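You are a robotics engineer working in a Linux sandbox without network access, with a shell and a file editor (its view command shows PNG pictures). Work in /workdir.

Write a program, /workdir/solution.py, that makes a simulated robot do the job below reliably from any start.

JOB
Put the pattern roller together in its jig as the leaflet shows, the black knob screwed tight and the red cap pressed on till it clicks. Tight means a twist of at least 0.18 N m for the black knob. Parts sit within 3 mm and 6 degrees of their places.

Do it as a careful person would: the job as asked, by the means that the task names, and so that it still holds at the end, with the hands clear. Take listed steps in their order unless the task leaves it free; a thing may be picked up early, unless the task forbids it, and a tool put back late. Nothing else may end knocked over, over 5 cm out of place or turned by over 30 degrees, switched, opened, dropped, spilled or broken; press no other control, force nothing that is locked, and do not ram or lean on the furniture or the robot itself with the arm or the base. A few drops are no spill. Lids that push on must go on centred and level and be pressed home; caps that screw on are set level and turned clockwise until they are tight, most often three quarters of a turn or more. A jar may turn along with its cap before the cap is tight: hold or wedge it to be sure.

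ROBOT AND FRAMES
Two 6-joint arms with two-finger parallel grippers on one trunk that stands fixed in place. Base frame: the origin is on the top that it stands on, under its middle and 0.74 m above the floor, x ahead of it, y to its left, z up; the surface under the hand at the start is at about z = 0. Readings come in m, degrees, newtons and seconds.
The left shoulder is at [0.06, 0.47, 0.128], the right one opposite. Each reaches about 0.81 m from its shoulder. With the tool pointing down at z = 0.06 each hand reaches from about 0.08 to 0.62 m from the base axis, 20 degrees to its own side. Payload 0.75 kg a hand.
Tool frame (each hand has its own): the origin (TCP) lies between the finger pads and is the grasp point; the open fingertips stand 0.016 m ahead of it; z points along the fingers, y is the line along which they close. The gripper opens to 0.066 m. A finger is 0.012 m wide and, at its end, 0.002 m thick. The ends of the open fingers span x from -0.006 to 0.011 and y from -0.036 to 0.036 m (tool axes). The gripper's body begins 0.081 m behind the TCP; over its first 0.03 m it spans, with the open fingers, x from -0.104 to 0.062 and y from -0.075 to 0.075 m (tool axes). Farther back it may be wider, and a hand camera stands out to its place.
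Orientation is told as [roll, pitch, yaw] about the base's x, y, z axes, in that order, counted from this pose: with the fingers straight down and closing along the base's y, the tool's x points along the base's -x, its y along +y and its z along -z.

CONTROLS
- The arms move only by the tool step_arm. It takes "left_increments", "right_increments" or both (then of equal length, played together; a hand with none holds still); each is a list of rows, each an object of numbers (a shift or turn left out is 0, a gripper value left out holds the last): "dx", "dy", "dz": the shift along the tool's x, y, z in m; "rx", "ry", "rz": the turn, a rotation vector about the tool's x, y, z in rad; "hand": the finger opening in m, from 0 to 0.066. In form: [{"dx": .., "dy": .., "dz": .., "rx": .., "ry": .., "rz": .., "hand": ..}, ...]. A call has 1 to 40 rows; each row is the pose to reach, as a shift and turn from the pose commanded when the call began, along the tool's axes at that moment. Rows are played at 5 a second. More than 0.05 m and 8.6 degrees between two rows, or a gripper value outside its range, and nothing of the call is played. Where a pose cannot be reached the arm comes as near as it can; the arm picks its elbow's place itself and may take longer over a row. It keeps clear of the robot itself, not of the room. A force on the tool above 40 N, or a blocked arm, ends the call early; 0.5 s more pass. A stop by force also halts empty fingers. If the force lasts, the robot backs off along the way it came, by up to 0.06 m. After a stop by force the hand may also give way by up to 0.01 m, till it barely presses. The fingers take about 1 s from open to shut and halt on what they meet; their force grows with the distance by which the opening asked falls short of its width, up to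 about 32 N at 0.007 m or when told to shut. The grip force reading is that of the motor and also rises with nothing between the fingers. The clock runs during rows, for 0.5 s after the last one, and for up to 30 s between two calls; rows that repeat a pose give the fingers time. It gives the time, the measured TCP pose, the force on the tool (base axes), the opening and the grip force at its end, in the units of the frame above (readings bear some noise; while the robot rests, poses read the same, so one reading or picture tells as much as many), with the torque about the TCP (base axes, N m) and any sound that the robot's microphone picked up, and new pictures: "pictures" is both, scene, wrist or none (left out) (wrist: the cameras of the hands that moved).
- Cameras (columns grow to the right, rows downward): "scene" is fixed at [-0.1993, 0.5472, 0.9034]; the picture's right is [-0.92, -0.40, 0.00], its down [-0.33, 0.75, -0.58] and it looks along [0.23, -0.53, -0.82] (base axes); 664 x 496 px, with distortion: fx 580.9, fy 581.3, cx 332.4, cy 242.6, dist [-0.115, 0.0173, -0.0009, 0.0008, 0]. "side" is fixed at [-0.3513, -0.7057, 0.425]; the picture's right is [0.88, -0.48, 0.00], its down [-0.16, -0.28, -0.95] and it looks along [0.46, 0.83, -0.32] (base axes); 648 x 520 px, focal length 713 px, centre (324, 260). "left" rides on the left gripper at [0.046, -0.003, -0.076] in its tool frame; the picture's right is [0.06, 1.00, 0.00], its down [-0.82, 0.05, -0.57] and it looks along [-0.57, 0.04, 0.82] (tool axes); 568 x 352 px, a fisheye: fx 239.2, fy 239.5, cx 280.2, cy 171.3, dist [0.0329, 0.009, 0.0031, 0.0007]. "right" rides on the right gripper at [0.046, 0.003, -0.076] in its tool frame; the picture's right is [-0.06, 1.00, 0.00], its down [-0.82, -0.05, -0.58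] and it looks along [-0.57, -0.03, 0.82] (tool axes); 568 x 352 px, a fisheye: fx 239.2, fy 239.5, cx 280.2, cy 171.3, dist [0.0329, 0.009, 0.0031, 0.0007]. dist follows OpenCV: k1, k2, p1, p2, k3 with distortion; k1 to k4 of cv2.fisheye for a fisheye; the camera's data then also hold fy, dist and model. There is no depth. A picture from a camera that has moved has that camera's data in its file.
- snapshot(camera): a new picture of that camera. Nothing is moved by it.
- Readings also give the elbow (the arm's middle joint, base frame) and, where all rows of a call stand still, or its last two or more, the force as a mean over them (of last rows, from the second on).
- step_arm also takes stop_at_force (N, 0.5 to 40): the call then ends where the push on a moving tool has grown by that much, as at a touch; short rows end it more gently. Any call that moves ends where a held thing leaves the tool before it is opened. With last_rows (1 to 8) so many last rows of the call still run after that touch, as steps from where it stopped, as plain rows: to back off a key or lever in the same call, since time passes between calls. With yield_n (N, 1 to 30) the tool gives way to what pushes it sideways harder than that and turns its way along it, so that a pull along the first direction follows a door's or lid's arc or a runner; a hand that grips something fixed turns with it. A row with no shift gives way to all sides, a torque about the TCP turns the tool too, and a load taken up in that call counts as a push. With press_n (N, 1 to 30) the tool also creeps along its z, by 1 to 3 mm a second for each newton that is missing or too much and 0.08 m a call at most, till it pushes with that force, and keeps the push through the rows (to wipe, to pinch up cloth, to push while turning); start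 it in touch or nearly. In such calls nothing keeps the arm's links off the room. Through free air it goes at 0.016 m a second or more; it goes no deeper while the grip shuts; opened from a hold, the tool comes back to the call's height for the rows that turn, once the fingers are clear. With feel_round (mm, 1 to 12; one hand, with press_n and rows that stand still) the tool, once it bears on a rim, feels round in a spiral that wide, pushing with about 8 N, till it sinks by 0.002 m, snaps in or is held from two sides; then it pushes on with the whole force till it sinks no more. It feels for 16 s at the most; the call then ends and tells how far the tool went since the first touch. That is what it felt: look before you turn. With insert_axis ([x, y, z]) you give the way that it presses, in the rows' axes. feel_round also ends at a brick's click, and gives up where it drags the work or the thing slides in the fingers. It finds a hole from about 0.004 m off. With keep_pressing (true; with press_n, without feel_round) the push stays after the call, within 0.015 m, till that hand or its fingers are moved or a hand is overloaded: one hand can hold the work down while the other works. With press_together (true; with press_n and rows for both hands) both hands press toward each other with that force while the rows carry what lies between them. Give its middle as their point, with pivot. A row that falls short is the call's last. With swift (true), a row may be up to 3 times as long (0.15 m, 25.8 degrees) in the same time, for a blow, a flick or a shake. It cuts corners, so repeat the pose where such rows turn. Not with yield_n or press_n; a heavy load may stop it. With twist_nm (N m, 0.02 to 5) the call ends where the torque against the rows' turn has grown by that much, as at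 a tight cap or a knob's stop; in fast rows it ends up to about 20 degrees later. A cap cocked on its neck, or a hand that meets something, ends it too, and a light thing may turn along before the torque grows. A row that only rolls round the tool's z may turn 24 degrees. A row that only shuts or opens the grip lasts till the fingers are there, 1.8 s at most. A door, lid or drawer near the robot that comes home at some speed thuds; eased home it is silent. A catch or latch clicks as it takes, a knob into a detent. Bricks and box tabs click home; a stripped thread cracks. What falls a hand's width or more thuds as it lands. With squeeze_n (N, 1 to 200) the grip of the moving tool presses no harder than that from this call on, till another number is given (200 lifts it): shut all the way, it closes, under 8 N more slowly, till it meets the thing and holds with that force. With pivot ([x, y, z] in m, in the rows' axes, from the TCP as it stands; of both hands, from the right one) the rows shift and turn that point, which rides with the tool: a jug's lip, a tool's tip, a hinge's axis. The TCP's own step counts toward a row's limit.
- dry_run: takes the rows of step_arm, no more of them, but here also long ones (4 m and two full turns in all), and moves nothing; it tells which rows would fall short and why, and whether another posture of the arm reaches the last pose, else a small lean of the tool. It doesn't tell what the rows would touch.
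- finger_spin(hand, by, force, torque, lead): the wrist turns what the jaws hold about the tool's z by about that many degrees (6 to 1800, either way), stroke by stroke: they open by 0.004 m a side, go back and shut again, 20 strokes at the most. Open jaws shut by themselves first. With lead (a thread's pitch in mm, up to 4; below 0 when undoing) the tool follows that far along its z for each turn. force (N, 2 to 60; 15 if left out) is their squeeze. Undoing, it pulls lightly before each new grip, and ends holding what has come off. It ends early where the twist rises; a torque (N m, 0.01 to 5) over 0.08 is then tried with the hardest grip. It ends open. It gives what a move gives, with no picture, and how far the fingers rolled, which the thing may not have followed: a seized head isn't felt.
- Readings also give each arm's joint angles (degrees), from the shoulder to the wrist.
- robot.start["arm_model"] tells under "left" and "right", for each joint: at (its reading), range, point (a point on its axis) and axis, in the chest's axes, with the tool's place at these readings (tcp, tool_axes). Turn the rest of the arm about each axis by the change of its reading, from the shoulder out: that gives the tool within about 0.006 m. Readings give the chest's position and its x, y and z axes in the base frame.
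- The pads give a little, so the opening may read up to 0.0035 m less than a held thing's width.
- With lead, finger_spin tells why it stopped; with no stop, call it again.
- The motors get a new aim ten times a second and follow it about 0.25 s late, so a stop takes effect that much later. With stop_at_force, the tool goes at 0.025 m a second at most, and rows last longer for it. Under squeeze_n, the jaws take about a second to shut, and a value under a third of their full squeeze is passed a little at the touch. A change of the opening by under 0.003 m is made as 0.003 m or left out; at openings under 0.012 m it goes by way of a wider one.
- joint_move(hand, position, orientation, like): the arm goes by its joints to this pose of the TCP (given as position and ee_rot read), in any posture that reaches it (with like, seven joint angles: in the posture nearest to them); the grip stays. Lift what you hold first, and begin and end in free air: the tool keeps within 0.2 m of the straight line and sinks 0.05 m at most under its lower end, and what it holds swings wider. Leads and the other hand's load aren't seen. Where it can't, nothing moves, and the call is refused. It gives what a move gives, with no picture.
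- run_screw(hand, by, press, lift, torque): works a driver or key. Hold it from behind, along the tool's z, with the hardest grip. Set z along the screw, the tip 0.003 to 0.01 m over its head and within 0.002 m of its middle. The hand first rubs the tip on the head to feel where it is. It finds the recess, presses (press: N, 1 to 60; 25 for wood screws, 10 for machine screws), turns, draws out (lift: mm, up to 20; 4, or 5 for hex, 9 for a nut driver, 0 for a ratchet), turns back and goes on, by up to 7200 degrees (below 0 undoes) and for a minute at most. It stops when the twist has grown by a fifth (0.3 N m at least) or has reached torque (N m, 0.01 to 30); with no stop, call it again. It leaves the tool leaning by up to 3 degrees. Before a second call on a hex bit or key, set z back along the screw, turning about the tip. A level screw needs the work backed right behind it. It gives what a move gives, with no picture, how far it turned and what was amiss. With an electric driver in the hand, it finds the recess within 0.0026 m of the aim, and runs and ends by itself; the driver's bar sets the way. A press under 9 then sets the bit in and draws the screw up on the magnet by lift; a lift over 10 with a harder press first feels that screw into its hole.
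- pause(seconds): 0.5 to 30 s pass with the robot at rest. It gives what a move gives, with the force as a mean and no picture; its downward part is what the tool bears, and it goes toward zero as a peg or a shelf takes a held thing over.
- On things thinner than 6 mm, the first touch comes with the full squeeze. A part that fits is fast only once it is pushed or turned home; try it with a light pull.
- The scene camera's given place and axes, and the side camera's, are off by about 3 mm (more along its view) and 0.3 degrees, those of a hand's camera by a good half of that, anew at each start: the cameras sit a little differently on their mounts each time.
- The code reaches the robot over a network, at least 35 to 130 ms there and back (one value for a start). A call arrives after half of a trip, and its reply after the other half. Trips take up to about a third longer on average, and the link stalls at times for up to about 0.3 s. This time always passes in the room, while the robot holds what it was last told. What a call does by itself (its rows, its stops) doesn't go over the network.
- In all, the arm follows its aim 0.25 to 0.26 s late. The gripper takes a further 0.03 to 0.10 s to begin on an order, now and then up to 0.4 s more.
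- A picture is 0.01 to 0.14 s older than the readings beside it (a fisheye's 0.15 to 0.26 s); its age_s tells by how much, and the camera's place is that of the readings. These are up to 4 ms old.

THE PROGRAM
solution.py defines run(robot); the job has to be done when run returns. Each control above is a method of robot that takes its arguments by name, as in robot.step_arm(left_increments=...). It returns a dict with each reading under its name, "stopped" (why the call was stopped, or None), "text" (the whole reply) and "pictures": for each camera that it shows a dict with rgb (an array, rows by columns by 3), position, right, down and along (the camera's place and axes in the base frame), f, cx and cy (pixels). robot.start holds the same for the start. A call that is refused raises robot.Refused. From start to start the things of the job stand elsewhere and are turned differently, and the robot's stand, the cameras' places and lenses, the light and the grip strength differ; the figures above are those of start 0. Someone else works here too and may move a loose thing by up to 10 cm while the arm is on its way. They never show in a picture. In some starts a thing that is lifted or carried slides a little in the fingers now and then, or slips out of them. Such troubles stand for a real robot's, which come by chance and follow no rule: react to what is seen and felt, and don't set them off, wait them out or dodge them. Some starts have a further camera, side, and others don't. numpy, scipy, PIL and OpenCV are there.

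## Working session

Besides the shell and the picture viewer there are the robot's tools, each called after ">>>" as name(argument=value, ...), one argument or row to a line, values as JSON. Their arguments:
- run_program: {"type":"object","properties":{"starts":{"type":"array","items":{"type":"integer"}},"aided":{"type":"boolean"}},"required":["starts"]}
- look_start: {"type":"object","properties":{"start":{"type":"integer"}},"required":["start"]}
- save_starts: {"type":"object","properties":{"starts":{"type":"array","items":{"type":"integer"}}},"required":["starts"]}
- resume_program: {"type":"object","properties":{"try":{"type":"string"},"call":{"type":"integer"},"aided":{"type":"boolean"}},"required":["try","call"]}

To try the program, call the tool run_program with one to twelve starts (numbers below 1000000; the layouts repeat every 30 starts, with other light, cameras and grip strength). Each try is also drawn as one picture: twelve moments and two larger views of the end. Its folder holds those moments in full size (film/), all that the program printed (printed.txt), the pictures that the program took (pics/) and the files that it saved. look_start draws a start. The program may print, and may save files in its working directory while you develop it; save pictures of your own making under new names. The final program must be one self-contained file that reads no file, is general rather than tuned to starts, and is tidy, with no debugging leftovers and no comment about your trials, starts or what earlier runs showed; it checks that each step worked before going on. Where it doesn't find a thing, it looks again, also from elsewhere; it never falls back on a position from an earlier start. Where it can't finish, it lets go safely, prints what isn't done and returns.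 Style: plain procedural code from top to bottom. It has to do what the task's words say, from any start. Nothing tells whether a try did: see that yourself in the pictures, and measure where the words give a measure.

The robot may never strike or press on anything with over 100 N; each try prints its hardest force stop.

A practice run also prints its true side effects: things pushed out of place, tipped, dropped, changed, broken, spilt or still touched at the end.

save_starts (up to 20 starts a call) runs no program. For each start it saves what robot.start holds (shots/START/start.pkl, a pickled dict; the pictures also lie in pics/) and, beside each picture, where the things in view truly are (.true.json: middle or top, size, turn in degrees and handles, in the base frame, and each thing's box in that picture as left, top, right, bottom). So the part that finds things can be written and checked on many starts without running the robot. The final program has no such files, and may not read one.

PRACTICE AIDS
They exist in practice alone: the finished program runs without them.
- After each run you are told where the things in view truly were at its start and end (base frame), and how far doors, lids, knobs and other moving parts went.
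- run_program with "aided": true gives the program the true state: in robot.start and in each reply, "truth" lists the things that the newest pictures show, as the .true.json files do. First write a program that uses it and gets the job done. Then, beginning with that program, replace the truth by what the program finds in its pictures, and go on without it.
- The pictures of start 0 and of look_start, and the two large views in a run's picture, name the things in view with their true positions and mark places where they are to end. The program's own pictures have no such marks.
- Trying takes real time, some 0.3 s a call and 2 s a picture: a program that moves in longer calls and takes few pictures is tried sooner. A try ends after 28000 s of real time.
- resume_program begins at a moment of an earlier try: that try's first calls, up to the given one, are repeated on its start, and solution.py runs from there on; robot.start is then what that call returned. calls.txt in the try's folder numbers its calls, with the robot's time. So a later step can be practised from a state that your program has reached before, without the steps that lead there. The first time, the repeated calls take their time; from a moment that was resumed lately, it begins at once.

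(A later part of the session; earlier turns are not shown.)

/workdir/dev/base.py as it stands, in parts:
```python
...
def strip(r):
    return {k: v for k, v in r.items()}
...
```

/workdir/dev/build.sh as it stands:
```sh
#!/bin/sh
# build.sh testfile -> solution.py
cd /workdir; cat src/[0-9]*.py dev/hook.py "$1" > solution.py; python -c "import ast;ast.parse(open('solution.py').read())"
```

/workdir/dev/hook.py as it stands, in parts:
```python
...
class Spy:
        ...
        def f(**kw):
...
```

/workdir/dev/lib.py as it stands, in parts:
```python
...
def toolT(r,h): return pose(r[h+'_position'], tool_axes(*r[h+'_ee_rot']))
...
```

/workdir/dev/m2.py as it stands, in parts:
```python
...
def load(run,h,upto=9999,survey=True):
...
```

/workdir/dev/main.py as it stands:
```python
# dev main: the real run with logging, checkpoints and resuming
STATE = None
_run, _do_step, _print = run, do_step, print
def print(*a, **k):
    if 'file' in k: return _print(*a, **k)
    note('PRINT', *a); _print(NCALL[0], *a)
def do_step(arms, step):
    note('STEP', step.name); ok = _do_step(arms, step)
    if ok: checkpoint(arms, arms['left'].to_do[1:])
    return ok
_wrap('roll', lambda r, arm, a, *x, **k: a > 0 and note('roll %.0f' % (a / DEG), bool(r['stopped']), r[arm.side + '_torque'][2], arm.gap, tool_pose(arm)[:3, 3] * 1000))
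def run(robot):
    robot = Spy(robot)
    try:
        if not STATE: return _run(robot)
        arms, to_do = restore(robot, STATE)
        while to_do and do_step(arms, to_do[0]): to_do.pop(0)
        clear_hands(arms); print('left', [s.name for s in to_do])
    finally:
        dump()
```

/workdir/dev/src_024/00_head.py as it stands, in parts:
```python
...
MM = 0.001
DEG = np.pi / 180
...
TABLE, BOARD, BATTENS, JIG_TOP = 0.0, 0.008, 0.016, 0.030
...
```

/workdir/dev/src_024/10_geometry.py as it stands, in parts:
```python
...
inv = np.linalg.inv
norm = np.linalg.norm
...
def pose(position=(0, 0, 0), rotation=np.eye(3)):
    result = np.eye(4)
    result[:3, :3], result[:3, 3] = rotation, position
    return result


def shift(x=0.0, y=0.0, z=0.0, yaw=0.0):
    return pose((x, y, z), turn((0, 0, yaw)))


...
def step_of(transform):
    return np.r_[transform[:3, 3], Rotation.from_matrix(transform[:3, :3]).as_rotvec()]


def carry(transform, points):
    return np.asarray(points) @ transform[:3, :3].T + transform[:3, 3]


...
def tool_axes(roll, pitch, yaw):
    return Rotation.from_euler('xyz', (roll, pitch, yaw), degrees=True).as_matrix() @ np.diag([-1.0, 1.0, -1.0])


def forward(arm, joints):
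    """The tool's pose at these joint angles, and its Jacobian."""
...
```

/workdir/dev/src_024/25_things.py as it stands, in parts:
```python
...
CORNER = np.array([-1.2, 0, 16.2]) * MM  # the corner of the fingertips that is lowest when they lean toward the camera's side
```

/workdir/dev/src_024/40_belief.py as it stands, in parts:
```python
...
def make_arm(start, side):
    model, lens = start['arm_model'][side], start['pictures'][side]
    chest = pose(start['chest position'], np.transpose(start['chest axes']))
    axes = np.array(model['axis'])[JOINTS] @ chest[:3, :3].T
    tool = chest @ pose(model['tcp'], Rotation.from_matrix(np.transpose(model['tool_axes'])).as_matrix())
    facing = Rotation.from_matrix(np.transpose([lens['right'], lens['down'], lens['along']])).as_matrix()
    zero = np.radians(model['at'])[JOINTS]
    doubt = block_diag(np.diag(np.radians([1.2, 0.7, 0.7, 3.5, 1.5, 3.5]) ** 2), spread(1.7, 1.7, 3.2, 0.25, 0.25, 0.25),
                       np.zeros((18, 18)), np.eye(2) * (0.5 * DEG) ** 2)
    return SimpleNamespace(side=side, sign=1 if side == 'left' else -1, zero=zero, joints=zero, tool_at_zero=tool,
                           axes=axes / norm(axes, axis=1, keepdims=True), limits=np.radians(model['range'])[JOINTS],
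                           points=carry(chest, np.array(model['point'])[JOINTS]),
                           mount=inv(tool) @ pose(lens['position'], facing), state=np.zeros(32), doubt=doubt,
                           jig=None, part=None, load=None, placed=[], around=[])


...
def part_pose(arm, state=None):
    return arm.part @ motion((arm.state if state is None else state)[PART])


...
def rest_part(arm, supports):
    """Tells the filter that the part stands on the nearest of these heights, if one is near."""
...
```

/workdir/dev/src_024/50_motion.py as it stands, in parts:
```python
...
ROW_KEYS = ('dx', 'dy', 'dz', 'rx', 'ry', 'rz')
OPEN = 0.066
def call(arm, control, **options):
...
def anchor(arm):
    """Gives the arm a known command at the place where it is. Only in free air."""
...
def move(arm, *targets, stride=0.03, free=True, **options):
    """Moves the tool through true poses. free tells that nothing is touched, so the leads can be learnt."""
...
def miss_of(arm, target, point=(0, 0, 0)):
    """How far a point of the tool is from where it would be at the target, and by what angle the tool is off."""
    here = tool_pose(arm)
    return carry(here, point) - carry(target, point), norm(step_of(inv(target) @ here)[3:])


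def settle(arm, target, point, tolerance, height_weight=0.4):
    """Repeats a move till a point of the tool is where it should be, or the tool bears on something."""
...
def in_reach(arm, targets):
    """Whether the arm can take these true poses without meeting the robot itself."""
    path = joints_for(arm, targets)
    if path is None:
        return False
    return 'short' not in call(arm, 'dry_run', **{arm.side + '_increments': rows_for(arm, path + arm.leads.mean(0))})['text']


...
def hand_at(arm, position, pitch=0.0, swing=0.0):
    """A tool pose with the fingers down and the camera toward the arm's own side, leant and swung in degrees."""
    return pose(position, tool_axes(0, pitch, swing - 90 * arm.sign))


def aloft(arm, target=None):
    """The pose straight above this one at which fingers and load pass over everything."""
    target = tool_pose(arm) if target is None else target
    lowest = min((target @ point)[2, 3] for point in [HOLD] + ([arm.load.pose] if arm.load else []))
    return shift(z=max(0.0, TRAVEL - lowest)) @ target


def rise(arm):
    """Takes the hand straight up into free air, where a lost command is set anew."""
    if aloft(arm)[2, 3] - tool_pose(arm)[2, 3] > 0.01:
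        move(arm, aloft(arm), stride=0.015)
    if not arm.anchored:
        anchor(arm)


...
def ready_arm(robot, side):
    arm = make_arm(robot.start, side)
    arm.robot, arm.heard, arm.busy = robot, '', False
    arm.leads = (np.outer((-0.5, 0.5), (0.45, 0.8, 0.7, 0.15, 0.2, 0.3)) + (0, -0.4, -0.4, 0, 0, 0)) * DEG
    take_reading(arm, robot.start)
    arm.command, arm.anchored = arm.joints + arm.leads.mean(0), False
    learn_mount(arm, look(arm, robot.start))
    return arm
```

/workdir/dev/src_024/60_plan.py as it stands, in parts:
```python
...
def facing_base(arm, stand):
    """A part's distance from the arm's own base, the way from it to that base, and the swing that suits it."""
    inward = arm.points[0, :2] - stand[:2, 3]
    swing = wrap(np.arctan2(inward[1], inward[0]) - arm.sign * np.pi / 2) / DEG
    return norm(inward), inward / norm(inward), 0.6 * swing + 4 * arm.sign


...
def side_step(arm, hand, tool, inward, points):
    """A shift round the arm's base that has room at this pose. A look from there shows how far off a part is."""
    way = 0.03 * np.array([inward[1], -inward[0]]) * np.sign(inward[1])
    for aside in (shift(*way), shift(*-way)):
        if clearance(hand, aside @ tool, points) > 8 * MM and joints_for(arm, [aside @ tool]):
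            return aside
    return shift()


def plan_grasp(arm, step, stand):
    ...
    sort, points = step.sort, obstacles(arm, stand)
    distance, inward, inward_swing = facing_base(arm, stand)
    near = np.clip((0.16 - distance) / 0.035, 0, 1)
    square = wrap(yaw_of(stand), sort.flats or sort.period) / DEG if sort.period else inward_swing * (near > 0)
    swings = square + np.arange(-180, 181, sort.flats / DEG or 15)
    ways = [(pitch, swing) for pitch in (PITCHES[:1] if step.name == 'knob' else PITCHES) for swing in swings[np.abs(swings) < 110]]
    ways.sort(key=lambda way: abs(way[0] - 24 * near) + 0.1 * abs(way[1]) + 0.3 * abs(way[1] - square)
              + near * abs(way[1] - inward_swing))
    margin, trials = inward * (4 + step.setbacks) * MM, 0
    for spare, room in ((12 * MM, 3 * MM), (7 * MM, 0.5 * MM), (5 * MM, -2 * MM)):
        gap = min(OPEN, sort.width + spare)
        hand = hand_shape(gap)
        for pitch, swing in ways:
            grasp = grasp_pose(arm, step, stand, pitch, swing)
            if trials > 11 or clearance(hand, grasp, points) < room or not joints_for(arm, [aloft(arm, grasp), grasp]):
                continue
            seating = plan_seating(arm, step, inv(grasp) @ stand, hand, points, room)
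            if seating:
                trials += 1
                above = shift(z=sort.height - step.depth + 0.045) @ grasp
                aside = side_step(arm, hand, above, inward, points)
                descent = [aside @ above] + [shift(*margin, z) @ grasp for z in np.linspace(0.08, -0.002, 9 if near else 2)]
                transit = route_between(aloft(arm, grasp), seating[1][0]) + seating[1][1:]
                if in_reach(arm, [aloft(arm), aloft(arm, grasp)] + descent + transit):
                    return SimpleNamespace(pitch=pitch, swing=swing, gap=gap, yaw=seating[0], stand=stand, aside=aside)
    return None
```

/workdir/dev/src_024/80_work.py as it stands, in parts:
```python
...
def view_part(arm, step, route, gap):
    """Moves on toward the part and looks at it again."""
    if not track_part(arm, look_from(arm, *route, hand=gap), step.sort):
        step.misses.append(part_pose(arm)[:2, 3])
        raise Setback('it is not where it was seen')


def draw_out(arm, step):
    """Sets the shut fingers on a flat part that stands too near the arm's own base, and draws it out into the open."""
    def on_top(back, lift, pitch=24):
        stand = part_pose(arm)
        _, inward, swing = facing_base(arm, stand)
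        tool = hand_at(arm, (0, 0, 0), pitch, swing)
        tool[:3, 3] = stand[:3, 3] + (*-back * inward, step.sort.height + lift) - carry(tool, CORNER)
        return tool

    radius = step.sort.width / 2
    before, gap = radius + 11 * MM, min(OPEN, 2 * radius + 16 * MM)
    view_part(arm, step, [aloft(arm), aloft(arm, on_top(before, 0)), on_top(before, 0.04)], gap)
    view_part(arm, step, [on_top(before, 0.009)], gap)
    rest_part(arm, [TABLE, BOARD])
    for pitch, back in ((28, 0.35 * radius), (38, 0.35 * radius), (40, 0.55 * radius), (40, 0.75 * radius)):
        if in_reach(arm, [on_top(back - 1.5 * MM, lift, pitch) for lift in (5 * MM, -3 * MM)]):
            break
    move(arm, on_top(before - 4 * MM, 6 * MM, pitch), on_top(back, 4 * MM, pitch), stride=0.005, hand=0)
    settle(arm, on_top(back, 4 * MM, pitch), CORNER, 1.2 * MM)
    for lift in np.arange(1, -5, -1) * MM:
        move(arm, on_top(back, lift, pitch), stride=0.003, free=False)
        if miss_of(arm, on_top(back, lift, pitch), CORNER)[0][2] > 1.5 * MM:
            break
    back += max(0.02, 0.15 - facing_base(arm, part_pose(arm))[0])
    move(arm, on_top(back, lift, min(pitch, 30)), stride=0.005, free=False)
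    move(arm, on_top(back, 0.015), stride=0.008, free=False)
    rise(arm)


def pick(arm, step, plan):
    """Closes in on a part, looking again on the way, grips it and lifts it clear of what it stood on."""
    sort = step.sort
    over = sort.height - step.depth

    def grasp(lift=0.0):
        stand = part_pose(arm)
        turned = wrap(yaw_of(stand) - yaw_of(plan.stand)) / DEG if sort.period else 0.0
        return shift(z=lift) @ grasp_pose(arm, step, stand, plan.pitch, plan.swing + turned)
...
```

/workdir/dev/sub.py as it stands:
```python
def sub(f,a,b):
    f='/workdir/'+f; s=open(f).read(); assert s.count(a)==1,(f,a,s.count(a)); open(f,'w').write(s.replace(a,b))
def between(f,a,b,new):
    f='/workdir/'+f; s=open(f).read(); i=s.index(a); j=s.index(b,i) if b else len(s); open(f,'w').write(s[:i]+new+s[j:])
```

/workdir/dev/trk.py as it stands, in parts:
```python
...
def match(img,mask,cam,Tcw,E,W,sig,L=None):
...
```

```bash
cd /workdir && python - <<'E'
exec(open('/workdir/dev/lib.py').read())
for run,calls in (('024_start71',(10,16,228,229,230,231,232,233,234,245)),('024_start100',(180,181,182,190,198,199,200,201,202,203,204))):
    L=pickle.load(open(f'runs/{run}/log.pkl','rb'))
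    for c in calls:
        n,kw,r=L[c]
        if n=='dry_run': print(c,r['text'][:420]); continue
        T=toolT(r,'left'); cr=carry(T,CORNER)
        print(c,n,np.array(r['left_position'])*1000,r['left_ee_rot'],'corner',cr*1000,'r %.1f'%(1000*norm(cr[:2]-(0.06,0.47))),'tcp r %.1f'%(1000*norm(T[:2,3]-(0.06,0.47))),r['left_joint angles'],r['left_finger_gap'])
    st=sorted(glob.glob(f'runs/{run}/state_*.pkl'),key=lambda f:int(f.split('_')[-1][:-4]))[5]
    k=pickle.load(open(st,'rb'))[0]['left']; print(k['state'][:6]/DEG, k['leads']/DEG)
print(L[0][2]['arm_model']['left'])
E
ls dev runs | head -120
```

```text
10 step_arm [146.4 375.1  93.7] [-3.0, 12.4, -68.2] corner [144.76 376.92  77.64] r 125.9 tcp r 128.3 [49.5, -30.0, 0.0, 145.5, -1.2, 77.3, -18.1] 0.035
16 step_arm [147.2 376.3  97. ] [-2.8, 12.1, -68.3] corner [145.64 378.07  80.93] r 125.6 tcp r 128.0 [49.1, -30.8, 0.0, 145.3, -1.3, 78.0, -18.5] 0.035
228 step_arm [ 79.5 343.3  74.5] [-2.5, 27.2, -80.9] corner [ 77.8  349.44  59.56] r 121.9 tcp r 128.2 [78.8, -14.9, 0.0, 142.1, 1.6, 80.1, -2.2] 0.039
229 step_arm [ 79.3 345.   45.2] [-2.7, 26.9, -81.2] corner [ 77.59 351.06  30.23] r 120.2 tcp r 126.5 [78.8, -10.5, 0.0, 145.2, 1.7, 72.4, -2.7] 0.039
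230 left hand would fall short: row 1, 2 (row 1: the arm would meet the robot's body; short by 0.012 m and 3.0 degrees; no clear posture reaches the last pose from here)
231 left hand would fall short: row 1, 2 (row 1: the arm would meet the robot's body; short by 0.008 m and 10.0 degrees; no clear posture reaches the last pose from here)
232 left hand would fall short: row 1, 2 (row 1: the arm would meet the robot's body; short by 0.005 m and 10.0 degrees; no clear posture reaches the last pose from here; it does with the tool turned by [-15.0, -3.0, 1.0] degrees about the base axes)
233 left hand would fall short: row 1, 2 (row 1: the arm would meet the robot's body; short by 0.003 m and 8.0 degrees; another posture of the arm reaches the last pose)
234 step_arm [ 77.8 346.4  41.3] [-3.2, 42.7, -81.8] corner [ 75.47 356.26  28.6 ] r 114.8 tcp r 124.9 [79.4, 3.1, 0.0, 138.9, 1.6, 80.8, -2.1] 0.0
245 step_arm [ 78.5 346.7  40.8] [-3.2, 43.0, -81.2] corner [ 76.05 356.6   28.15] r 114.5 tcp r 124.7 [78.8, 3.4, 0.0, 138.9, 1.6, 80.8, -2.1] 0.0
[ 0.75 -0.08  0.01 -1.78 -3.14  2.36] [[-0.32 -1.52 -0.96 -0.1   0.05 -0.31]
 [ 0.31 -0.37  0.    0.05  0.29  0.38]]
180 step_arm [ 95.8 339.2  44.4] [1.0, 27.4, -77.4] corner [ 94.68 345.5   29.47] r 129.2 tcp r 135.6 [76.6, -8.4, 0.0, 143.4, -1.4, 72.5, -0.3] 0.039
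181 every row is in reach
182 step_arm [ 92.9 352.6  40.8] [0.9, 31.4, -77.1] corner [ 91.49 359.88  26.35] r 114.5 tcp r 121.9 [76.4, -6.8, 0.0, 144.4, -1.3, 73.7, -0.2] 0.0
190 step_arm [ 93.1 352.9  40.9] [1.0, 31.3, -76.7] corner [ 91.68 360.16  26.44] r 114.3 tcp r 121.7 [76.3, -6.9, 0.0, 144.5, -1.3, 73.7, -0.1] 0.0
198 step_arm [ 91.7 353.5  39.9] [0.7, 31.6, -77.4] corner [ 90.26 360.83  25.47] r 113.3 tcp r 120.7 [76.6, -6.6, 0.0, 144.6, -1.2, 73.6, -0.3] 0.0
199 step_arm [ 91.5 354.8  39.8] [0.8, 31.5, -77.1] corner [ 90.06 362.1   25.36] r 112.0 tcp r 119.4 [76.6, -6.9, 0.0, 144.9, -1.1, 73.6, -0.1] 0.0
200 step_arm [ 91.7 355.6  40.1] [0.9, 31.5, -77.0] corner [ 90.27 362.91  25.66] r 111.3 tcp r 118.7 [76.5, -7.1, 0.0, 145.0, -1.2, 73.6, -0.1] 0.0
201 step_arm [ 91.7 356.1  36.9] [0.9, 31.9, -76.9] corner [ 90.24 363.5   22.51] r 110.7 tcp r 118.2 [76.4, -6.2, 0.0, 145.1, -1.2, 73.0, -0.1] 0.0
202 step_arm [ 91.5 356.2  37. ] [0.9, 31.5, -77.1] corner [ 90.09 363.51  22.56] r 110.7 tcp r 118.1 [76.6, -6.6, 0.0, 145.4, -1.2, 72.7, -0.1] 0.0
203 step_arm [ 91.5 356.1  36.5] [1.0, 31.9, -77.1] corner [ 90.09 363.51  22.11] r 110.7 tcp r 118.2 [76.6, -6.1, 0.0, 145.2, -1.3, 72.9, -0.1] 0.0
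204 step_arm [ 91.5 356.2  36.4] [0.9, 32.1, -76.8] corner [ 90.01 363.65  22.04] r 110.5 tcp r 118.1 [76.4, -6.0, 0.0, 145.1, -1.1, 72.9, -0.1] 0.0
[-0.21 -0.16  0.21  0.85 -3.35 -0.83] [[-0.31 -1.53 -1.09 -0.01  0.06 -0.2 ]
 [ 0.29 -0.26 -0.11  0.23  0.12  0.24]]
{'at': [37.47, -4.15, 0.0, 81.24, -0.01, 104.02, 37.33], 'range': [[-175.0, 175.0], [-104.0, 70.0], [0.0, 0.0], [2.0, 178.0], [-175.0, 175.0], [-105.0, 126.0], [-175.0, 175.0]], 'point': [[0.06, 0.47, -0.048], [0.06, 0.47, 0.0], [0.06, 0.47, 0.0], [0.0899, 0.4471, 0.3036], [0.2446, 0.3285, 0.3482], [0.322, 0.2692, 0.3706], [0.3204, 0.2704, 0.2659]], 'axis': [[0.0, 0.0, -1.0], [0.6084, 0.7936, 0.0], [0.0, 0.0, 0.0], [0.6084, 0.7936, 0.0], [-0.7736, 0.593, -0.2234], [0.6084, 0.7937, 0.0001], [0.0153, -0.0119, 0.9998]], 'slides': [False, False, False, False, False, False, False], 'tcp': [0.319, 0.2715, 0.1709], 'tool_axes': [[-0.9999, 0.0015, 0.0145], [0.0017, 0.9999, 0.0118], [-0.0145, 0.0119, -0.9998]]}
dev:
a.png
an1.py
an2.py
an3.py
an4.py
b.png
base.py
build.sh
c1.py
c2.py
c3.py
c4.py
cam.py
common.py
crop.py
d1.py
d2.py
dry.pkl
e1.py
e2.py
e3.py
e4.py
f1.py
f2.py
f3.py
f4.py
f5.py
f6.py
f7.py
fing.py
fits.pkl
g1.py
g2.py
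g3.py
g4.py
h1.py
hook.py
jigfits.pkl
k1.py
k2.py
k3.py
k4.py
k5.py
k6.py
k7.py
kin.py
leaf.py
lib.py
m1.py
m2.py
m3.py
m4.py
m5.py
m6.py
m7.py
main.py
mont.py
o0.txt
o1.txt
obs_023_start31.pkl
obs_023_start32.pkl
obs_023_start33.pkl
obs_023_start34.pkl
obs_023_start35.pkl
obs_023_start38.pkl
ov.py
r1.py
resume.sh
sheet0.png
sheet12.png
sheet24.png
src_024
src_ctx4
sub.py
survey.py
t1.py
t10.py
t2.py
t3.py
t4.py
t5.py
t6.py
t7.py
t8.py
t9.py
tr.sh
trk.py
views.pkl

runs:
002_start1
004_start0
005_start0
006_start0
007_start1
008_start36
008_start37
008_start49
008_start53
008_start54
008_start57
008_start68
008_start70
009_start0
010_start0
011_start0
012_start0
013_start0
014_start0
015_start0
015_start49
016_start0
017_start0
018_start0
019_start0
020_start0
021_start0
022_start0
023_start31
```

```bash
cd /workdir && python - <<'E'
exec(open('/workdir/dev/lib.py').read())
import re
print('offset estimates')
for d in sorted(glob.glob('runs/024_*')):
    st=sorted(glob.glob(f'{d}/state_*.pkl'),key=lambda f:int(f.split('_')[-1][:-4]))[-1]
    k=pickle.load(open(st,'rb'))[0]
    print(d[-8:], *[np.r_[k[s]['state'][:6]/DEG, k[s]['state'][6:9]*1000].round(1) for s in ('left','right')])
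rs=[]
for i in range(30):
    f=glob.glob(f'shots/{i}/pics/*scene*.true.json')+glob.glob(f'shots/{i}/*scene*.true.json')
    c=set()
    for g in glob.glob(f'shots/{i}/**/*.true.json',recursive=True):
        t=json.load(open(g)); t=t['things'] if isinstance(t,dict) else t
        for x in t:
            if x['name']=='brass collar': c.add(tuple(x['middle']))
    rs.append(sorted(round(1000*norm(np.array(m[:2])-(0.06,0.47))) for m in c))
print(rs)
E
cat > dev/p1.py <<'E'
# probe the keep-out at the own base
import re
def run(robot):
    robot = Spy(robot)
    arm = ready_arm(robot, 'left'); anchor(arm)
    move(arm, hand_at(arm, (0.11, 0.28, 0.16), 20))
    base = np.array([0.06, 0.47]); out = np.array([0.1, -1.0]); out /= norm(out); sw0 = 5.7
    def at(r, z, pitch, swing, roll=0):
        t = pose((0, 0, 0), tool_axes(roll, pitch, sw0 + swing - 90)); t[:3, 3] = np.r_[base + out * r, z] - carry(t, (0, 0, 0.016)); return t
    def rows(poses, **k):
        back = inv(forward(arm, arm.command)[0])
        return [dict(zip(ROW_KEYS, map(float, step_of(back @ p))), **k) for p in poses]
    def probe(z, pitch, swing, **k):
        t = robot.dry_run(left_increments=rows([at(0.2, z, pitch, swing), at(0.08, z, pitch, swing)], **k))['text']
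        m = re.search(r'row (\d): ([^;]*); short by ([\d.]+) m and ([\d.]+)', t)
        return '%s:%.0f' % (m[1], 80 + 1000 * float(m[3])) if m else t[:30]
    for pitch, swing in ((0, 0), (10, 0), (17, 0), (24, 0), (32, 0), (17, 30), (17, -30), (24, 45), (24, -45), (32, 45), (32, -45), (32, 60), (32, -60), (24, 75), (24, -75), (0, 90), (0, -90)):
        print(pitch, swing, [(z, probe(z / 1000, pitch, swing)) for z in (10, 20, 30, 50, 80, 110, 150)], flush=True)
    print('shut', [(z, probe(z / 1000, 24, 0, hand=0.0)) for z in (10, 30, 80)], [(z, probe(z / 1000, 32, 60, hand=0.0)) for z in (10, 30, 80)])
    for z, pitch, swing in ((150, 24, 0), (110, 24, 0), (80, 24, 0), (50, 24, 0), (80, 10, 0), (50, 32, 45), (50, 32, -45)):
        move(arm, at(0.17, z / 1000, pitch, swing)); anchor(arm); c = forward(arm, arm.command)[0]
        tip = carry(c, (0, 0, 0.016)); r0 = norm(tip[:2] - base); way = np.r_[(base - tip[:2]) / r0, 0]
        rr = rows([shift(*(way * d)) @ c for d in np.arange(1, 19) * 0.005])
        d = robot.dry_run(left_increments=rr)['text']
        r = call(arm, 'step_arm', left_increments=rr); t = carry(forward(arm, arm.joints)[0], (0, 0, 0.016))
        print('real', z, pitch, swing, 'r0 %.1f z %.1f' % (r0 * 1000, tip[2] * 1000), 'read r %.1f z %.1f' % (1000 * norm(t[:2] - base), 1000 * t[2]), '\n  DRY', d[:200], '\n  REAL', [l for l in r['text'].split('\n') if 'reach' in l or 'measured' in l])
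        arm.command = arm.joints + arm.leads.mean(0); arm.anchored = False
        move(arm, at(0.17, z / 1000, pitch, swing)); anchor(arm)
E
sh dev/build.sh dev/p1.py
```

```text
offset estimates
start100 [-0.2 -0.2  0.3  0.8 -3.3 -0.9 -1.   0.4 -1.7] [-0.7 -0.4  0.6  1.1  0.1 -2.7 -0.3  1.1  0.5]
_start31 [-1.1 -0.   0.2  6.7  0.4 -0.3  0.2  1.1 -0.5] [-0.5 -0.4  0.2  0.1 -0.8 -3.  -1.  -1.7 -0.7]
_start33 [-0.1 -0.1 -0.   2.2 -0.5  1.1  1.1 -0.1  0.1] [-0.5 -0.5  0.4  0.5  1.6 -2.1 -0.3 -1.1 -0.3]
_start66 [ 0.2  0.1  0.4 -1.5 -1.3 -0.4 -1.   0.4 -2.5] [ 0.1 -0.1 -0.  -0.7  0.   0.2 -2.  -0.7  4.9]
_start67 [ 0.7  0.1 -0.2 -2.5  0.6  1.6 -0.3  0.4  2.3] [-0.4 -0.3 -0.  -0.9 -0.3 -1.   0.2 -0.3 -1.6]
_start69 [-0.2 -0.1  0.3  3.   2.5  0.8  1.   1.3  1.1] [-0.6 -0.1  0.2  2.8 -3.4  1.5  0.5 -1.1 -0.1]
_start71 [ 0.8 -0.1  0.  -1.8 -3.1  2.4  0.7 -0.5 -3.5] [-0.7 -0.  -0.1  0.9  0.3 -3.5  0.3 -0.9 -0.1]
_start72 [-0.1 -0.   0.1  3.6  0.7  2.4 -0.2  0.5 -1.1] [-0.  -0.3  0.1 -0.2  2.5  2.1  0.3 -0.6 -0.8]
_start73 [-0.2  0.  -0.1  1.3 -1.7  0.6 -0.   1.5 -3. ] [-0.2 -0.2  0.3 -0.4  1.9 -1.4  3.4  0.8  0.6]
_start74 [-0.3  0.1 -0.1  2.6 -0.7  1.7  1.   0.3  0.3] [ 0.6  0.2 -0.3 -3.2  0.2  1.1 -1.5 -1.2  2.8]
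_start75 [ 0.  -0.3  0.1 -0.8 -0.3 -2.4  1.3  0.7 -0.5] [-0.4  0.  -0.6  1.8  1.5 -0.6  2.6 -0.3  0.6]
_start76 [ 1.2  0.2  0.2 -4.6  0.7  4.   1.1  0.3 -1. ] [-0.2 -0.5  0.2 -0.8 -1.1 -0.4 -0.9 -1.2  1.2]Traceback (most recent call last):
  File "<stdin>", line 15, in <module>
KeyError: 'middle'
```

>>> run_program(
  starts=[71],
)

```text
start 71: the program ran to its end; ended at 87 s after 169 calls; force stops 0; side effects: none; picture: runs/025_start71/film.png
truly, at the start (base frame, m): blue wave ring middle [0.14, 0.212, 0.015], turned -91.0 degrees; orange diamond ring middle [0.046, 0.298, 0.015], turned -79.0 degrees; teal bubble ring middle [0.141, 0.296, 0.015], turned -67.0 degrees; red zigzag ring middle [0.045, 0.213, 0.015], turned -55.0 degrees; brass collar middle [0.07, 0.359, 0.012], turned 89.0 degrees; brass collar middle [0.12, 0.358, 0.012], turned 89.0 degrees; square core middle [0.137, -0.172, 0.036], turned -104.0 degrees; ink roller middle [0.121, -0.235, 0.044], turned -104.0 degrees; wooden grip middle [0.105, -0.298, 0.044], turned -104.0 degrees; side plate middle [0.001, -0.205, 0.019], turned -104.0 degrees; black knob middle [0.053, -0.259, 0.017], turned 76.0 degrees; red axle cap middle [0.073, -0.182, 0.016], turned 76.0 degrees; pattern roller leaflet middle [0.422, -0.054, 0.133], turned -84.0 degrees; roller frame middle [0.125, 0.03, 0.072], turned -90.0 degrees; roller jig middle [0.125, 0.03, 0.015], turned -90.0 degrees; ring board middle [0.091, 0.275, 0.004], turned -91.0 degrees
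truly, at the end (base frame, m): blue wave ring middle [0.14, 0.212, 0.015], turned -91.0 degrees; orange diamond ring middle [0.046, 0.298, 0.015], turned -79.0 degrees; teal bubble ring middle [0.141, 0.296, 0.015], turned -67.0 degrees; red zigzag ring middle [0.045, 0.213, 0.015], turned -55.0 degrees; brass collar middle [0.07, 0.359, 0.012], turned 89.0 degrees; brass collar middle [0.12, 0.358, 0.012], turned 89.0 degrees; square core middle [0.137, -0.172, 0.036], turned -104.0 degrees; ink roller middle [0.121, -0.235, 0.044], turned -104.0 degrees; wooden grip middle [0.105, -0.298, 0.044], turned -104.0 degrees; side plate middle [0.001, -0.205, 0.019], turned -104.0 degrees; black knob middle [0.053, -0.259, 0.017], turned 76.0 degrees; red axle cap middle [0.073, -0.182, 0.016], turned 76.0 degrees; ring board middle [0.091, 0.275, 0.004], turned -91.0 degrees; pattern roller leaflet middle [0.422, -0.054, 0.133], turned -84.0 degrees; roller frame middle [0.125, 0.03, 0.072], turned -90.0 degrees; roller jig middle [0.125, 0.03, 0.015], turned -90.0 degrees
80, '2:147'), (110, '2:98'), (150, 'every row is in reach')]
0 -90 [(10, '2:169'), (20, '2:169'), (30, '2:167'), (50, '2:161'), (80, '2:145'), (110, '2:95'), (150, 'every row is in reach')]
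shut [(10, '2:110'), (30, '2:115'), (80, '2:116')] [(10, '2:148'), (30, '2:146'), (80, '2:137')]
real 150 24 0 r0 171.8 z 152.5 read r 82.7 z 151.6 
  DRY every row is in reach 
  REAL []
real 110 24 0 r0 171.7 z 111.5 read r 83.0 z 110.3 
  DRY every row is in reach 
  REAL []
real 80 24 0 r0 173.3 z 82.9 read r 118.0 z 81.2 
  DRY left hand would fall short: row 12, 13, 14, 15, 16, 17, 18 (row 12: the arm would meet the robot's body; short by 0.004 m and 0.0 degrees; no clear posture reaches the last pose from here) 
  REAL ["left hand out of reach, approached as far as the arm can: row 12 (row 12: the arm would meet the robot's body; short by 0.005 m and 0.0 degrees)"]
real 50 24 0 r0 173.2 z 53.2 read r 117.2 z 51.7 
  DRY left hand would fall short: row 12, 13, 14, 15, 16, 17, 18 (row 12: the arm would meet the robot's body; short by 0.005 m and 0.0 degrees; no clear posture reaches the last pose from here) 
  REAL ["left hand out of reach, approached as far as the arm can: row 12 (row 12: the arm would meet the robot's body; short by 0.004 m and 0.0 degrees)"]
real 80 10 0 r0 172.9 z 83.3 read r 117.8 z 82.0 
  DRY left hand would fall short: row 12, 13, 14, 15, 16, 17, 18 (row 12: the arm would meet the robot's body; short by 0.005 m and 0.0 degrees; no clear posture reaches the last pose from here) 
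  REAL ["left hand out of reach, approached as far as the arm can: row 12 (row 12: the arm would meet the robot's body; short by 0.006 m and 0.0 degrees)"]
real 50 32 45 r0 172.4 z 51.5 read r 132.8 z 49.7 
  DRY left hand would fall short: row 9, 10, 11, 12, 13, 14, 15, 16, 17, 18 (row 9: the arm would meet the robot's body; short by 0.007 m and 0.0 degrees; no clear posture reaches the last pose from here) 
  REAL ["left hand out of reach, approached as far as the arm can: row 9 (row 9: the arm would meet the robot's body; short by 0.006 m and 0.0 degrees)"]
real 50 32 -45 r0 172.6 z 51.8 read r 139.8 z 49.9 
  DRY left hand would fall short: row 8, 9, 10, 11, 12, 13, 14, 15, 16, 17, 18 (row 8: the arm would meet the robot's body; short by 0.008 m and 0.0 degrees; no clear posture reaches the last pose from here 
  REAL ["left hand out of reach, approached as far as the arm can: row 8 (row 8: the arm would meet the robot's body; short by 0.008 m and 0.0 degrees)"]
```

```bash
cd /workdir && head -18 runs/025_start71/printed.txt | sed "s/every row is in reach/ok/g; s/'//g"; python - <<'E'
exec(open('/workdir/dev/lib.py').read())
rs=[]
for i in range(30):
    c=set()
    for g in glob.glob(f'shots/{i}/**/*.true.json',recursive=True):
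        t=json.load(open(g)); t=t['things'] if isinstance(t,dict) else t
        for x in t:
            if x['name']=='brass collar':
                if i==0 and not c: print(x)
                k=[k for k in x if k.startswith(('middle','top'))][0]; c.add(tuple(x[k]))
    rs.append(sorted(round(1000*norm(np.array(m[:2])-(0.06,0.47))) for m in c))
print(rs)
E
```

```text
0 0 [(10, 2:133), (20, 2:133), (30, 2:130), (50, 2:122), (80, 2:118), (110, ok), (150, ok)]
10 0 [(10, 2:121), (20, 2:121), (30, 2:117), (50, 2:116), (80, 2:117), (110, ok), (150, ok)]
17 0 [(10, 2:112), (20, 2:114), (30, 2:115), (50, 2:116), (80, 2:116), (110, ok), (150, ok)]
24 0 [(10, 2:110), (20, 2:112), (30, 2:115), (50, 2:116), (80, 2:116), (110, ok), (150, ok)]
32 0 [(10, 2:106), (20, 2:111), (30, 2:115), (50, 2:115), (80, 2:116), (110, ok), (150, ok)]
17 30 [(10, 2:137), (20, 2:135), (30, 2:132), (50, 2:130), (80, 2:126), (110, ok), (150, ok)]
17 -30 [(10, 2:139), (20, 2:139), (30, 2:136), (50, 2:134), (80, 2:133), (110, ok), (150, ok)]
24 45 [(10, 2:143), (20, 2:142), (30, 2:141), (50, 2:137), (80, 2:132), (110, 2:88), (150, ok)]
24 -45 [(10, 2:148), (20, 2:148), (30, 2:144), (50, 2:143), (80, 2:140), (110, 2:86), (150, ok)]
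32 45 [(10, 2:136), (20, 2:136), (30, 2:135), (50, 2:135), (80, 2:131), (110, 2:85), (150, ok)]
32 -45 [(10, 2:139), (20, 2:139), (30, 2:140), (50, 2:140), (80, 2:140), (110, 2:84), (150, ok)]
32 60 [(10, 2:148), (20, 2:147), (30, 2:146), (50, 2:141), (80, 2:137), (110, 2:95), (150, ok)]
32 -60 [(10, 2:156), (20, 2:155), (30, 2:154), (50, 2:152), (80, 2:145), (110, 2:92), (150, ok)]
24 75 [(10, 2:157), (20, 2:156), (30, 2:153), (50, 2:148), (80, 2:143), (110, 2:99), (150, ok)]
24 -75 [(10, 2:166), (20, 2:166), (30, 2:164), (50, 2:157), (80, 2:145), (110, 2:98), (150, ok)]
0 90 [(10, 2:169), (20, 2:169), (30, 2:167), (50, 2:161), (80, 2:147), (110, 2:98), (150, ok)]
0 -90 [(10, 2:169), (20, 2:169), (30, 2:167), (50, 2:161), (80, 2:145), (110, 2:95), (150, ok)]
shut [(10, 2:110), (30, 2:115), (80, 2:116)] [(10, 2:148), (30, 2:146), (80, 2:137)]
{'name': 'brass collar', 'centre': [0.079, 0.359, 0.012], 'size': [0.024, 0.023, 0.008], 'yaw': 85.0, 'tilt': 0, 'foot_top_z': [0.008, 0.016], 'box': [234, 269, 248, 276]}Traceback (most recent call last):
  File "<stdin>", line 10, in <module>
IndexError: list index out of range
```

```bash
cd /workdir && for d in runs/024_* runs/023_start3[2458]; do echo -n "$d: "; awk '/STEP collar/{n++} n==2 && /STEP grip/{exit} n==2 && / dry /{printf "%s ", ($3=="every")?"ok":"no"} n==2 && /survey/{printf "%s ", $4 $5 $6} n==2 && / plan /{printf "plan(%s) ", $4}' $d/trace.txt | cut -c1-200; echo; done; python - <<'E'
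exec(open('/workdir/dev/lib.py').read())
rs=[]
for i in range(30):
    c=set()
    for g in glob.glob(f'shots/{i}/**/*.true.json',recursive=True):
        t=json.load(open(g)); t=t['things'] if isinstance(t,dict) else t
        for x in t:
            if x['name']=='brass collar': c.add(tuple(x['centre']))
    rs.append(sorted(round(1000*norm(np.array(m[:2])-(0.06,0.47))) for m in c))
print(rs)
E
```

```text
runs/024_start100: [89,358,7], ok [88,358,7], ok [88,357,8], ok [96,323,5], ok plan(10.0,) 

runs/024_start31: [73,353,7], ok [77,317,7], ok plan(0.0,) 

runs/024_start33: [94,356,6], ok [104,323,5], ok plan(0.0,) 

runs/024_start66: [84,365,7], ok [94,321,4], ok plan(10.0,) 

runs/024_start67: [100,366,7], ok [102,358,6], ok [111,334,4], ok plan(10.0,) 

runs/024_start69: [92,359,7], ok [102,328,4], ok plan(10.0,) 

runs/024_start71: [80,363,7], no no no no [80,362,7], no no no no [80,362,7], no no no no [81,361,7], no no no no [80,361,7], no no no no [81,360,7], no no no no [81,359,7], no no no no [81,358,7], no no no no [81,358,

runs/024_start72: [68,357,8], ok [72,323,7], ok plan(10.0,) 

runs/024_start73: [73,355,7], ok [76,320,6], ok plan(10.0,) 

runs/024_start74: [79,352,7], ok [83,321,7], ok plan(10.0,) 

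runs/024_start75: [85,362,8], ok [94,322,7], ok plan(10.0,) 

runs/024_start76: [73,358,6], ok [76,323,6], ok plan(10.0,) 

runs/023_start32: [72,357,6], ok [75,324,4], ok plan(10.0,) 

runs/023_start34: [73,359,7], ok [78,321,6], ok plan(10.0,) 

runs/023_start35: [80,356,7], ok [87,322,6], ok plan(10.0,) 

runs/023_start38: [79,359,7], ok [83,324,5], ok plan(10.0,) 

[[113, 134], [113, 131], [113, 131], [118, 142], [113, 131], [114, 139], [110, 134], [113, 144], [113, 131], [117, 146], [113, 131], [111, 127], [112, 131], [115, 126], [117, 133], [112, 133], [118, 134], [116, 133], [117, 135], [117, 148], [113, 131], [112, 129], [113, 131], [117, 128], [113, 126], [113, 131], [112, 137], [113, 131], [113, 131], [111, 144]]
```

```bash
cd /workdir && python - <<'E'
import sys; sys.path.insert(0,'dev')
from sub import sub, between
between('src/80_work.py', "def draw_out(arm, step):", "def pick(arm, step, plan):", '''def draw_out(arm, step):
    """Sets the shut fingers on a flat part that stands too near the arm's own base, and draws it out into the open.

    Where they cannot reach its top, they draw the board that it stands on a little way instead."""
    def on_top(back, lift, pitch=24):
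        stand = part_pose(arm)
        _, inward, swing = facing_base(arm, stand)
        tool = hand_at(arm, (0, 0, 0), pitch, swing)
        tool[:3, 3] = stand[:3, 3] + (*-back * inward, step.sort.height + lift) - carry(tool, CORNER)
        return tool

    radius, margin = step.sort.width / 2, (2.5 + step.setbacks) * MM
    before, gap = radius + 14 * MM, min(OPEN, 2 * radius + 16 * MM)
    view_part(arm, step, [aloft(arm), aloft(arm, on_top(before, 0)), on_top(before, 0.04)], gap)
    view_part(arm, step, [on_top(before, 0.009)], gap)
    rest_part(arm, [TABLE, BOARD])
    level, length = 0.0, max(0.02, 0.15 - facing_base(arm, part_pose(arm))[0])
    for pitch, back in ((28, 0.35 * radius), (32, 0.6 * radius)):
        if in_reach(arm, [on_top(back - margin, lift, pitch) for lift in (5 * MM, -3 * MM)]):
            break
    else:
        pitch, back, level, length = 28, before, -step.sort.height, min(0.022, arm.board_leeway)
        arm.board_leeway -= length
    ready = on_top(back, level + 4 * MM, pitch)
    move(arm, on_top(before - 2 * MM, 6 * MM, pitch), ready, stride=0.005, hand=0)
    settle(arm, ready, CORNER, 1.2 * MM)
    for lift in level + np.arange(1, -6, -1) * MM:
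        move(arm, on_top(back, lift, pitch), stride=0.003, free=False)
        if miss_of(arm, on_top(back, lift, pitch), CORNER)[0][2] > 1.5 * MM:
            break
    move(arm, on_top(back + length, lift, pitch), stride=0.005, free=False)
    move(arm, on_top(back + length, 0.015), stride=0.008, free=False)
    rise(arm)


''')
sub('src/50_motion.py', "    arm.robot, arm.heard, arm.busy = robot, '', False\n", "    arm.robot, arm.heard, arm.busy, arm.board_leeway = robot, '', False, 0.035\n")
sub('src/40_belief.py', "[1.2, 0.7, 0.7, 3.5, 1.5, 3.5]", "[1.0, 0.6, 0.6, 3.5, 2.2, 3.0]")
sub('src/60_plan.py', """    way = 0.03 * np.array([inward[1], -inward[0]]) * np.sign(inward[1])
    for aside in (shift(*way), shift(*-way)):
""", """    across = np.array([inward[1], -inward[0]]) * np.sign(inward[1])
    for aside in (shift(*side * across - 0.008 * inward) for side in (0.03, -0.03)):
""")
sub('src/60_plan.py', "                descent = [aside @ above] + [shift(*margin, z) @ grasp for z in np.linspace(0.08, -0.002, 9 if near else 2)]\n",
 "                descent = [aside @ above] + [shift(z=z) @ grasp for z in np.linspace(0.08, -0.002, 9 if near else 2)]\n")
sub('src/60_plan.py', "aloft(arm, grasp)] + descent + transit):", "aloft(arm, grasp), *(margin @ tool for tool in descent), *transit]):")
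sub('src/60_plan.py', "margin, trials = inward * (4 + step.setbacks) * MM, 0", "margin, trials = shift(*inward * (4 + step.setbacks) * MM), 0")
E
python - <<'E'
import re,glob,numpy as np
for d in sorted(glob.glob('/workdir/runs/024_*'))+sorted(glob.glob('/workdir/runs/023_start3[2458]')):
    step=None; last=None; out=[]
    for l in open(d+'/trace.txt'):
        if ' STEP ' in l: step=l.split('STEP')[1].strip(); last=None
        m=re.match(r"(\d+) load (\w+) \[(.*?)\] \[(.*?)\] up \[(.*?)\] yaw (\S+) gap (\S+)",l)
        if m:
            v=np.array([float(x) for x in m[4].split()]+[float(x) for x in m[5].split()]+[float(m[7])*1000])
            if last is not None and (np.abs(v-last)[[0,2]].max()>0.9 or abs(v-last)[3:5].max()>2): out.append((int(m[1]),step,(v-last).round(1).tolist()))
            last=v
    print(d[-12:],out)
E
```

```text
024_start100 [(89, 'blue ring', [-0.1, -0.4, 1.0, 0.2, 2.8, 0.3]), (275, 'ink roller', [-1.5, -0.1, 1.4, 2.0, 0.0, -0.3])]
/024_start31 []
/024_start33 []
/024_start66 []
/024_start67 []
/024_start69 [(164, 'red ring', [0.0, -0.3, 0.3, 0.1, 2.5, 0.2])]
/024_start71 []
/024_start72 []
/024_start73 []
/024_start74 []
/024_start75 []
/024_start76 []
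/023_start32 [(261, 'ink roller', [1.8, -0.1, -0.2, -2.1, 0.2, -0.2]), (274, 'ink roller', [1.2, -0.1, -1.0, -1.1, 0.1, 0.0])]
/023_start34 []
/023_start35 []
/023_start38 []
```

```bash
cd /workdir && sh dev/build.sh dev/main.py
```

```text
(no output)
```

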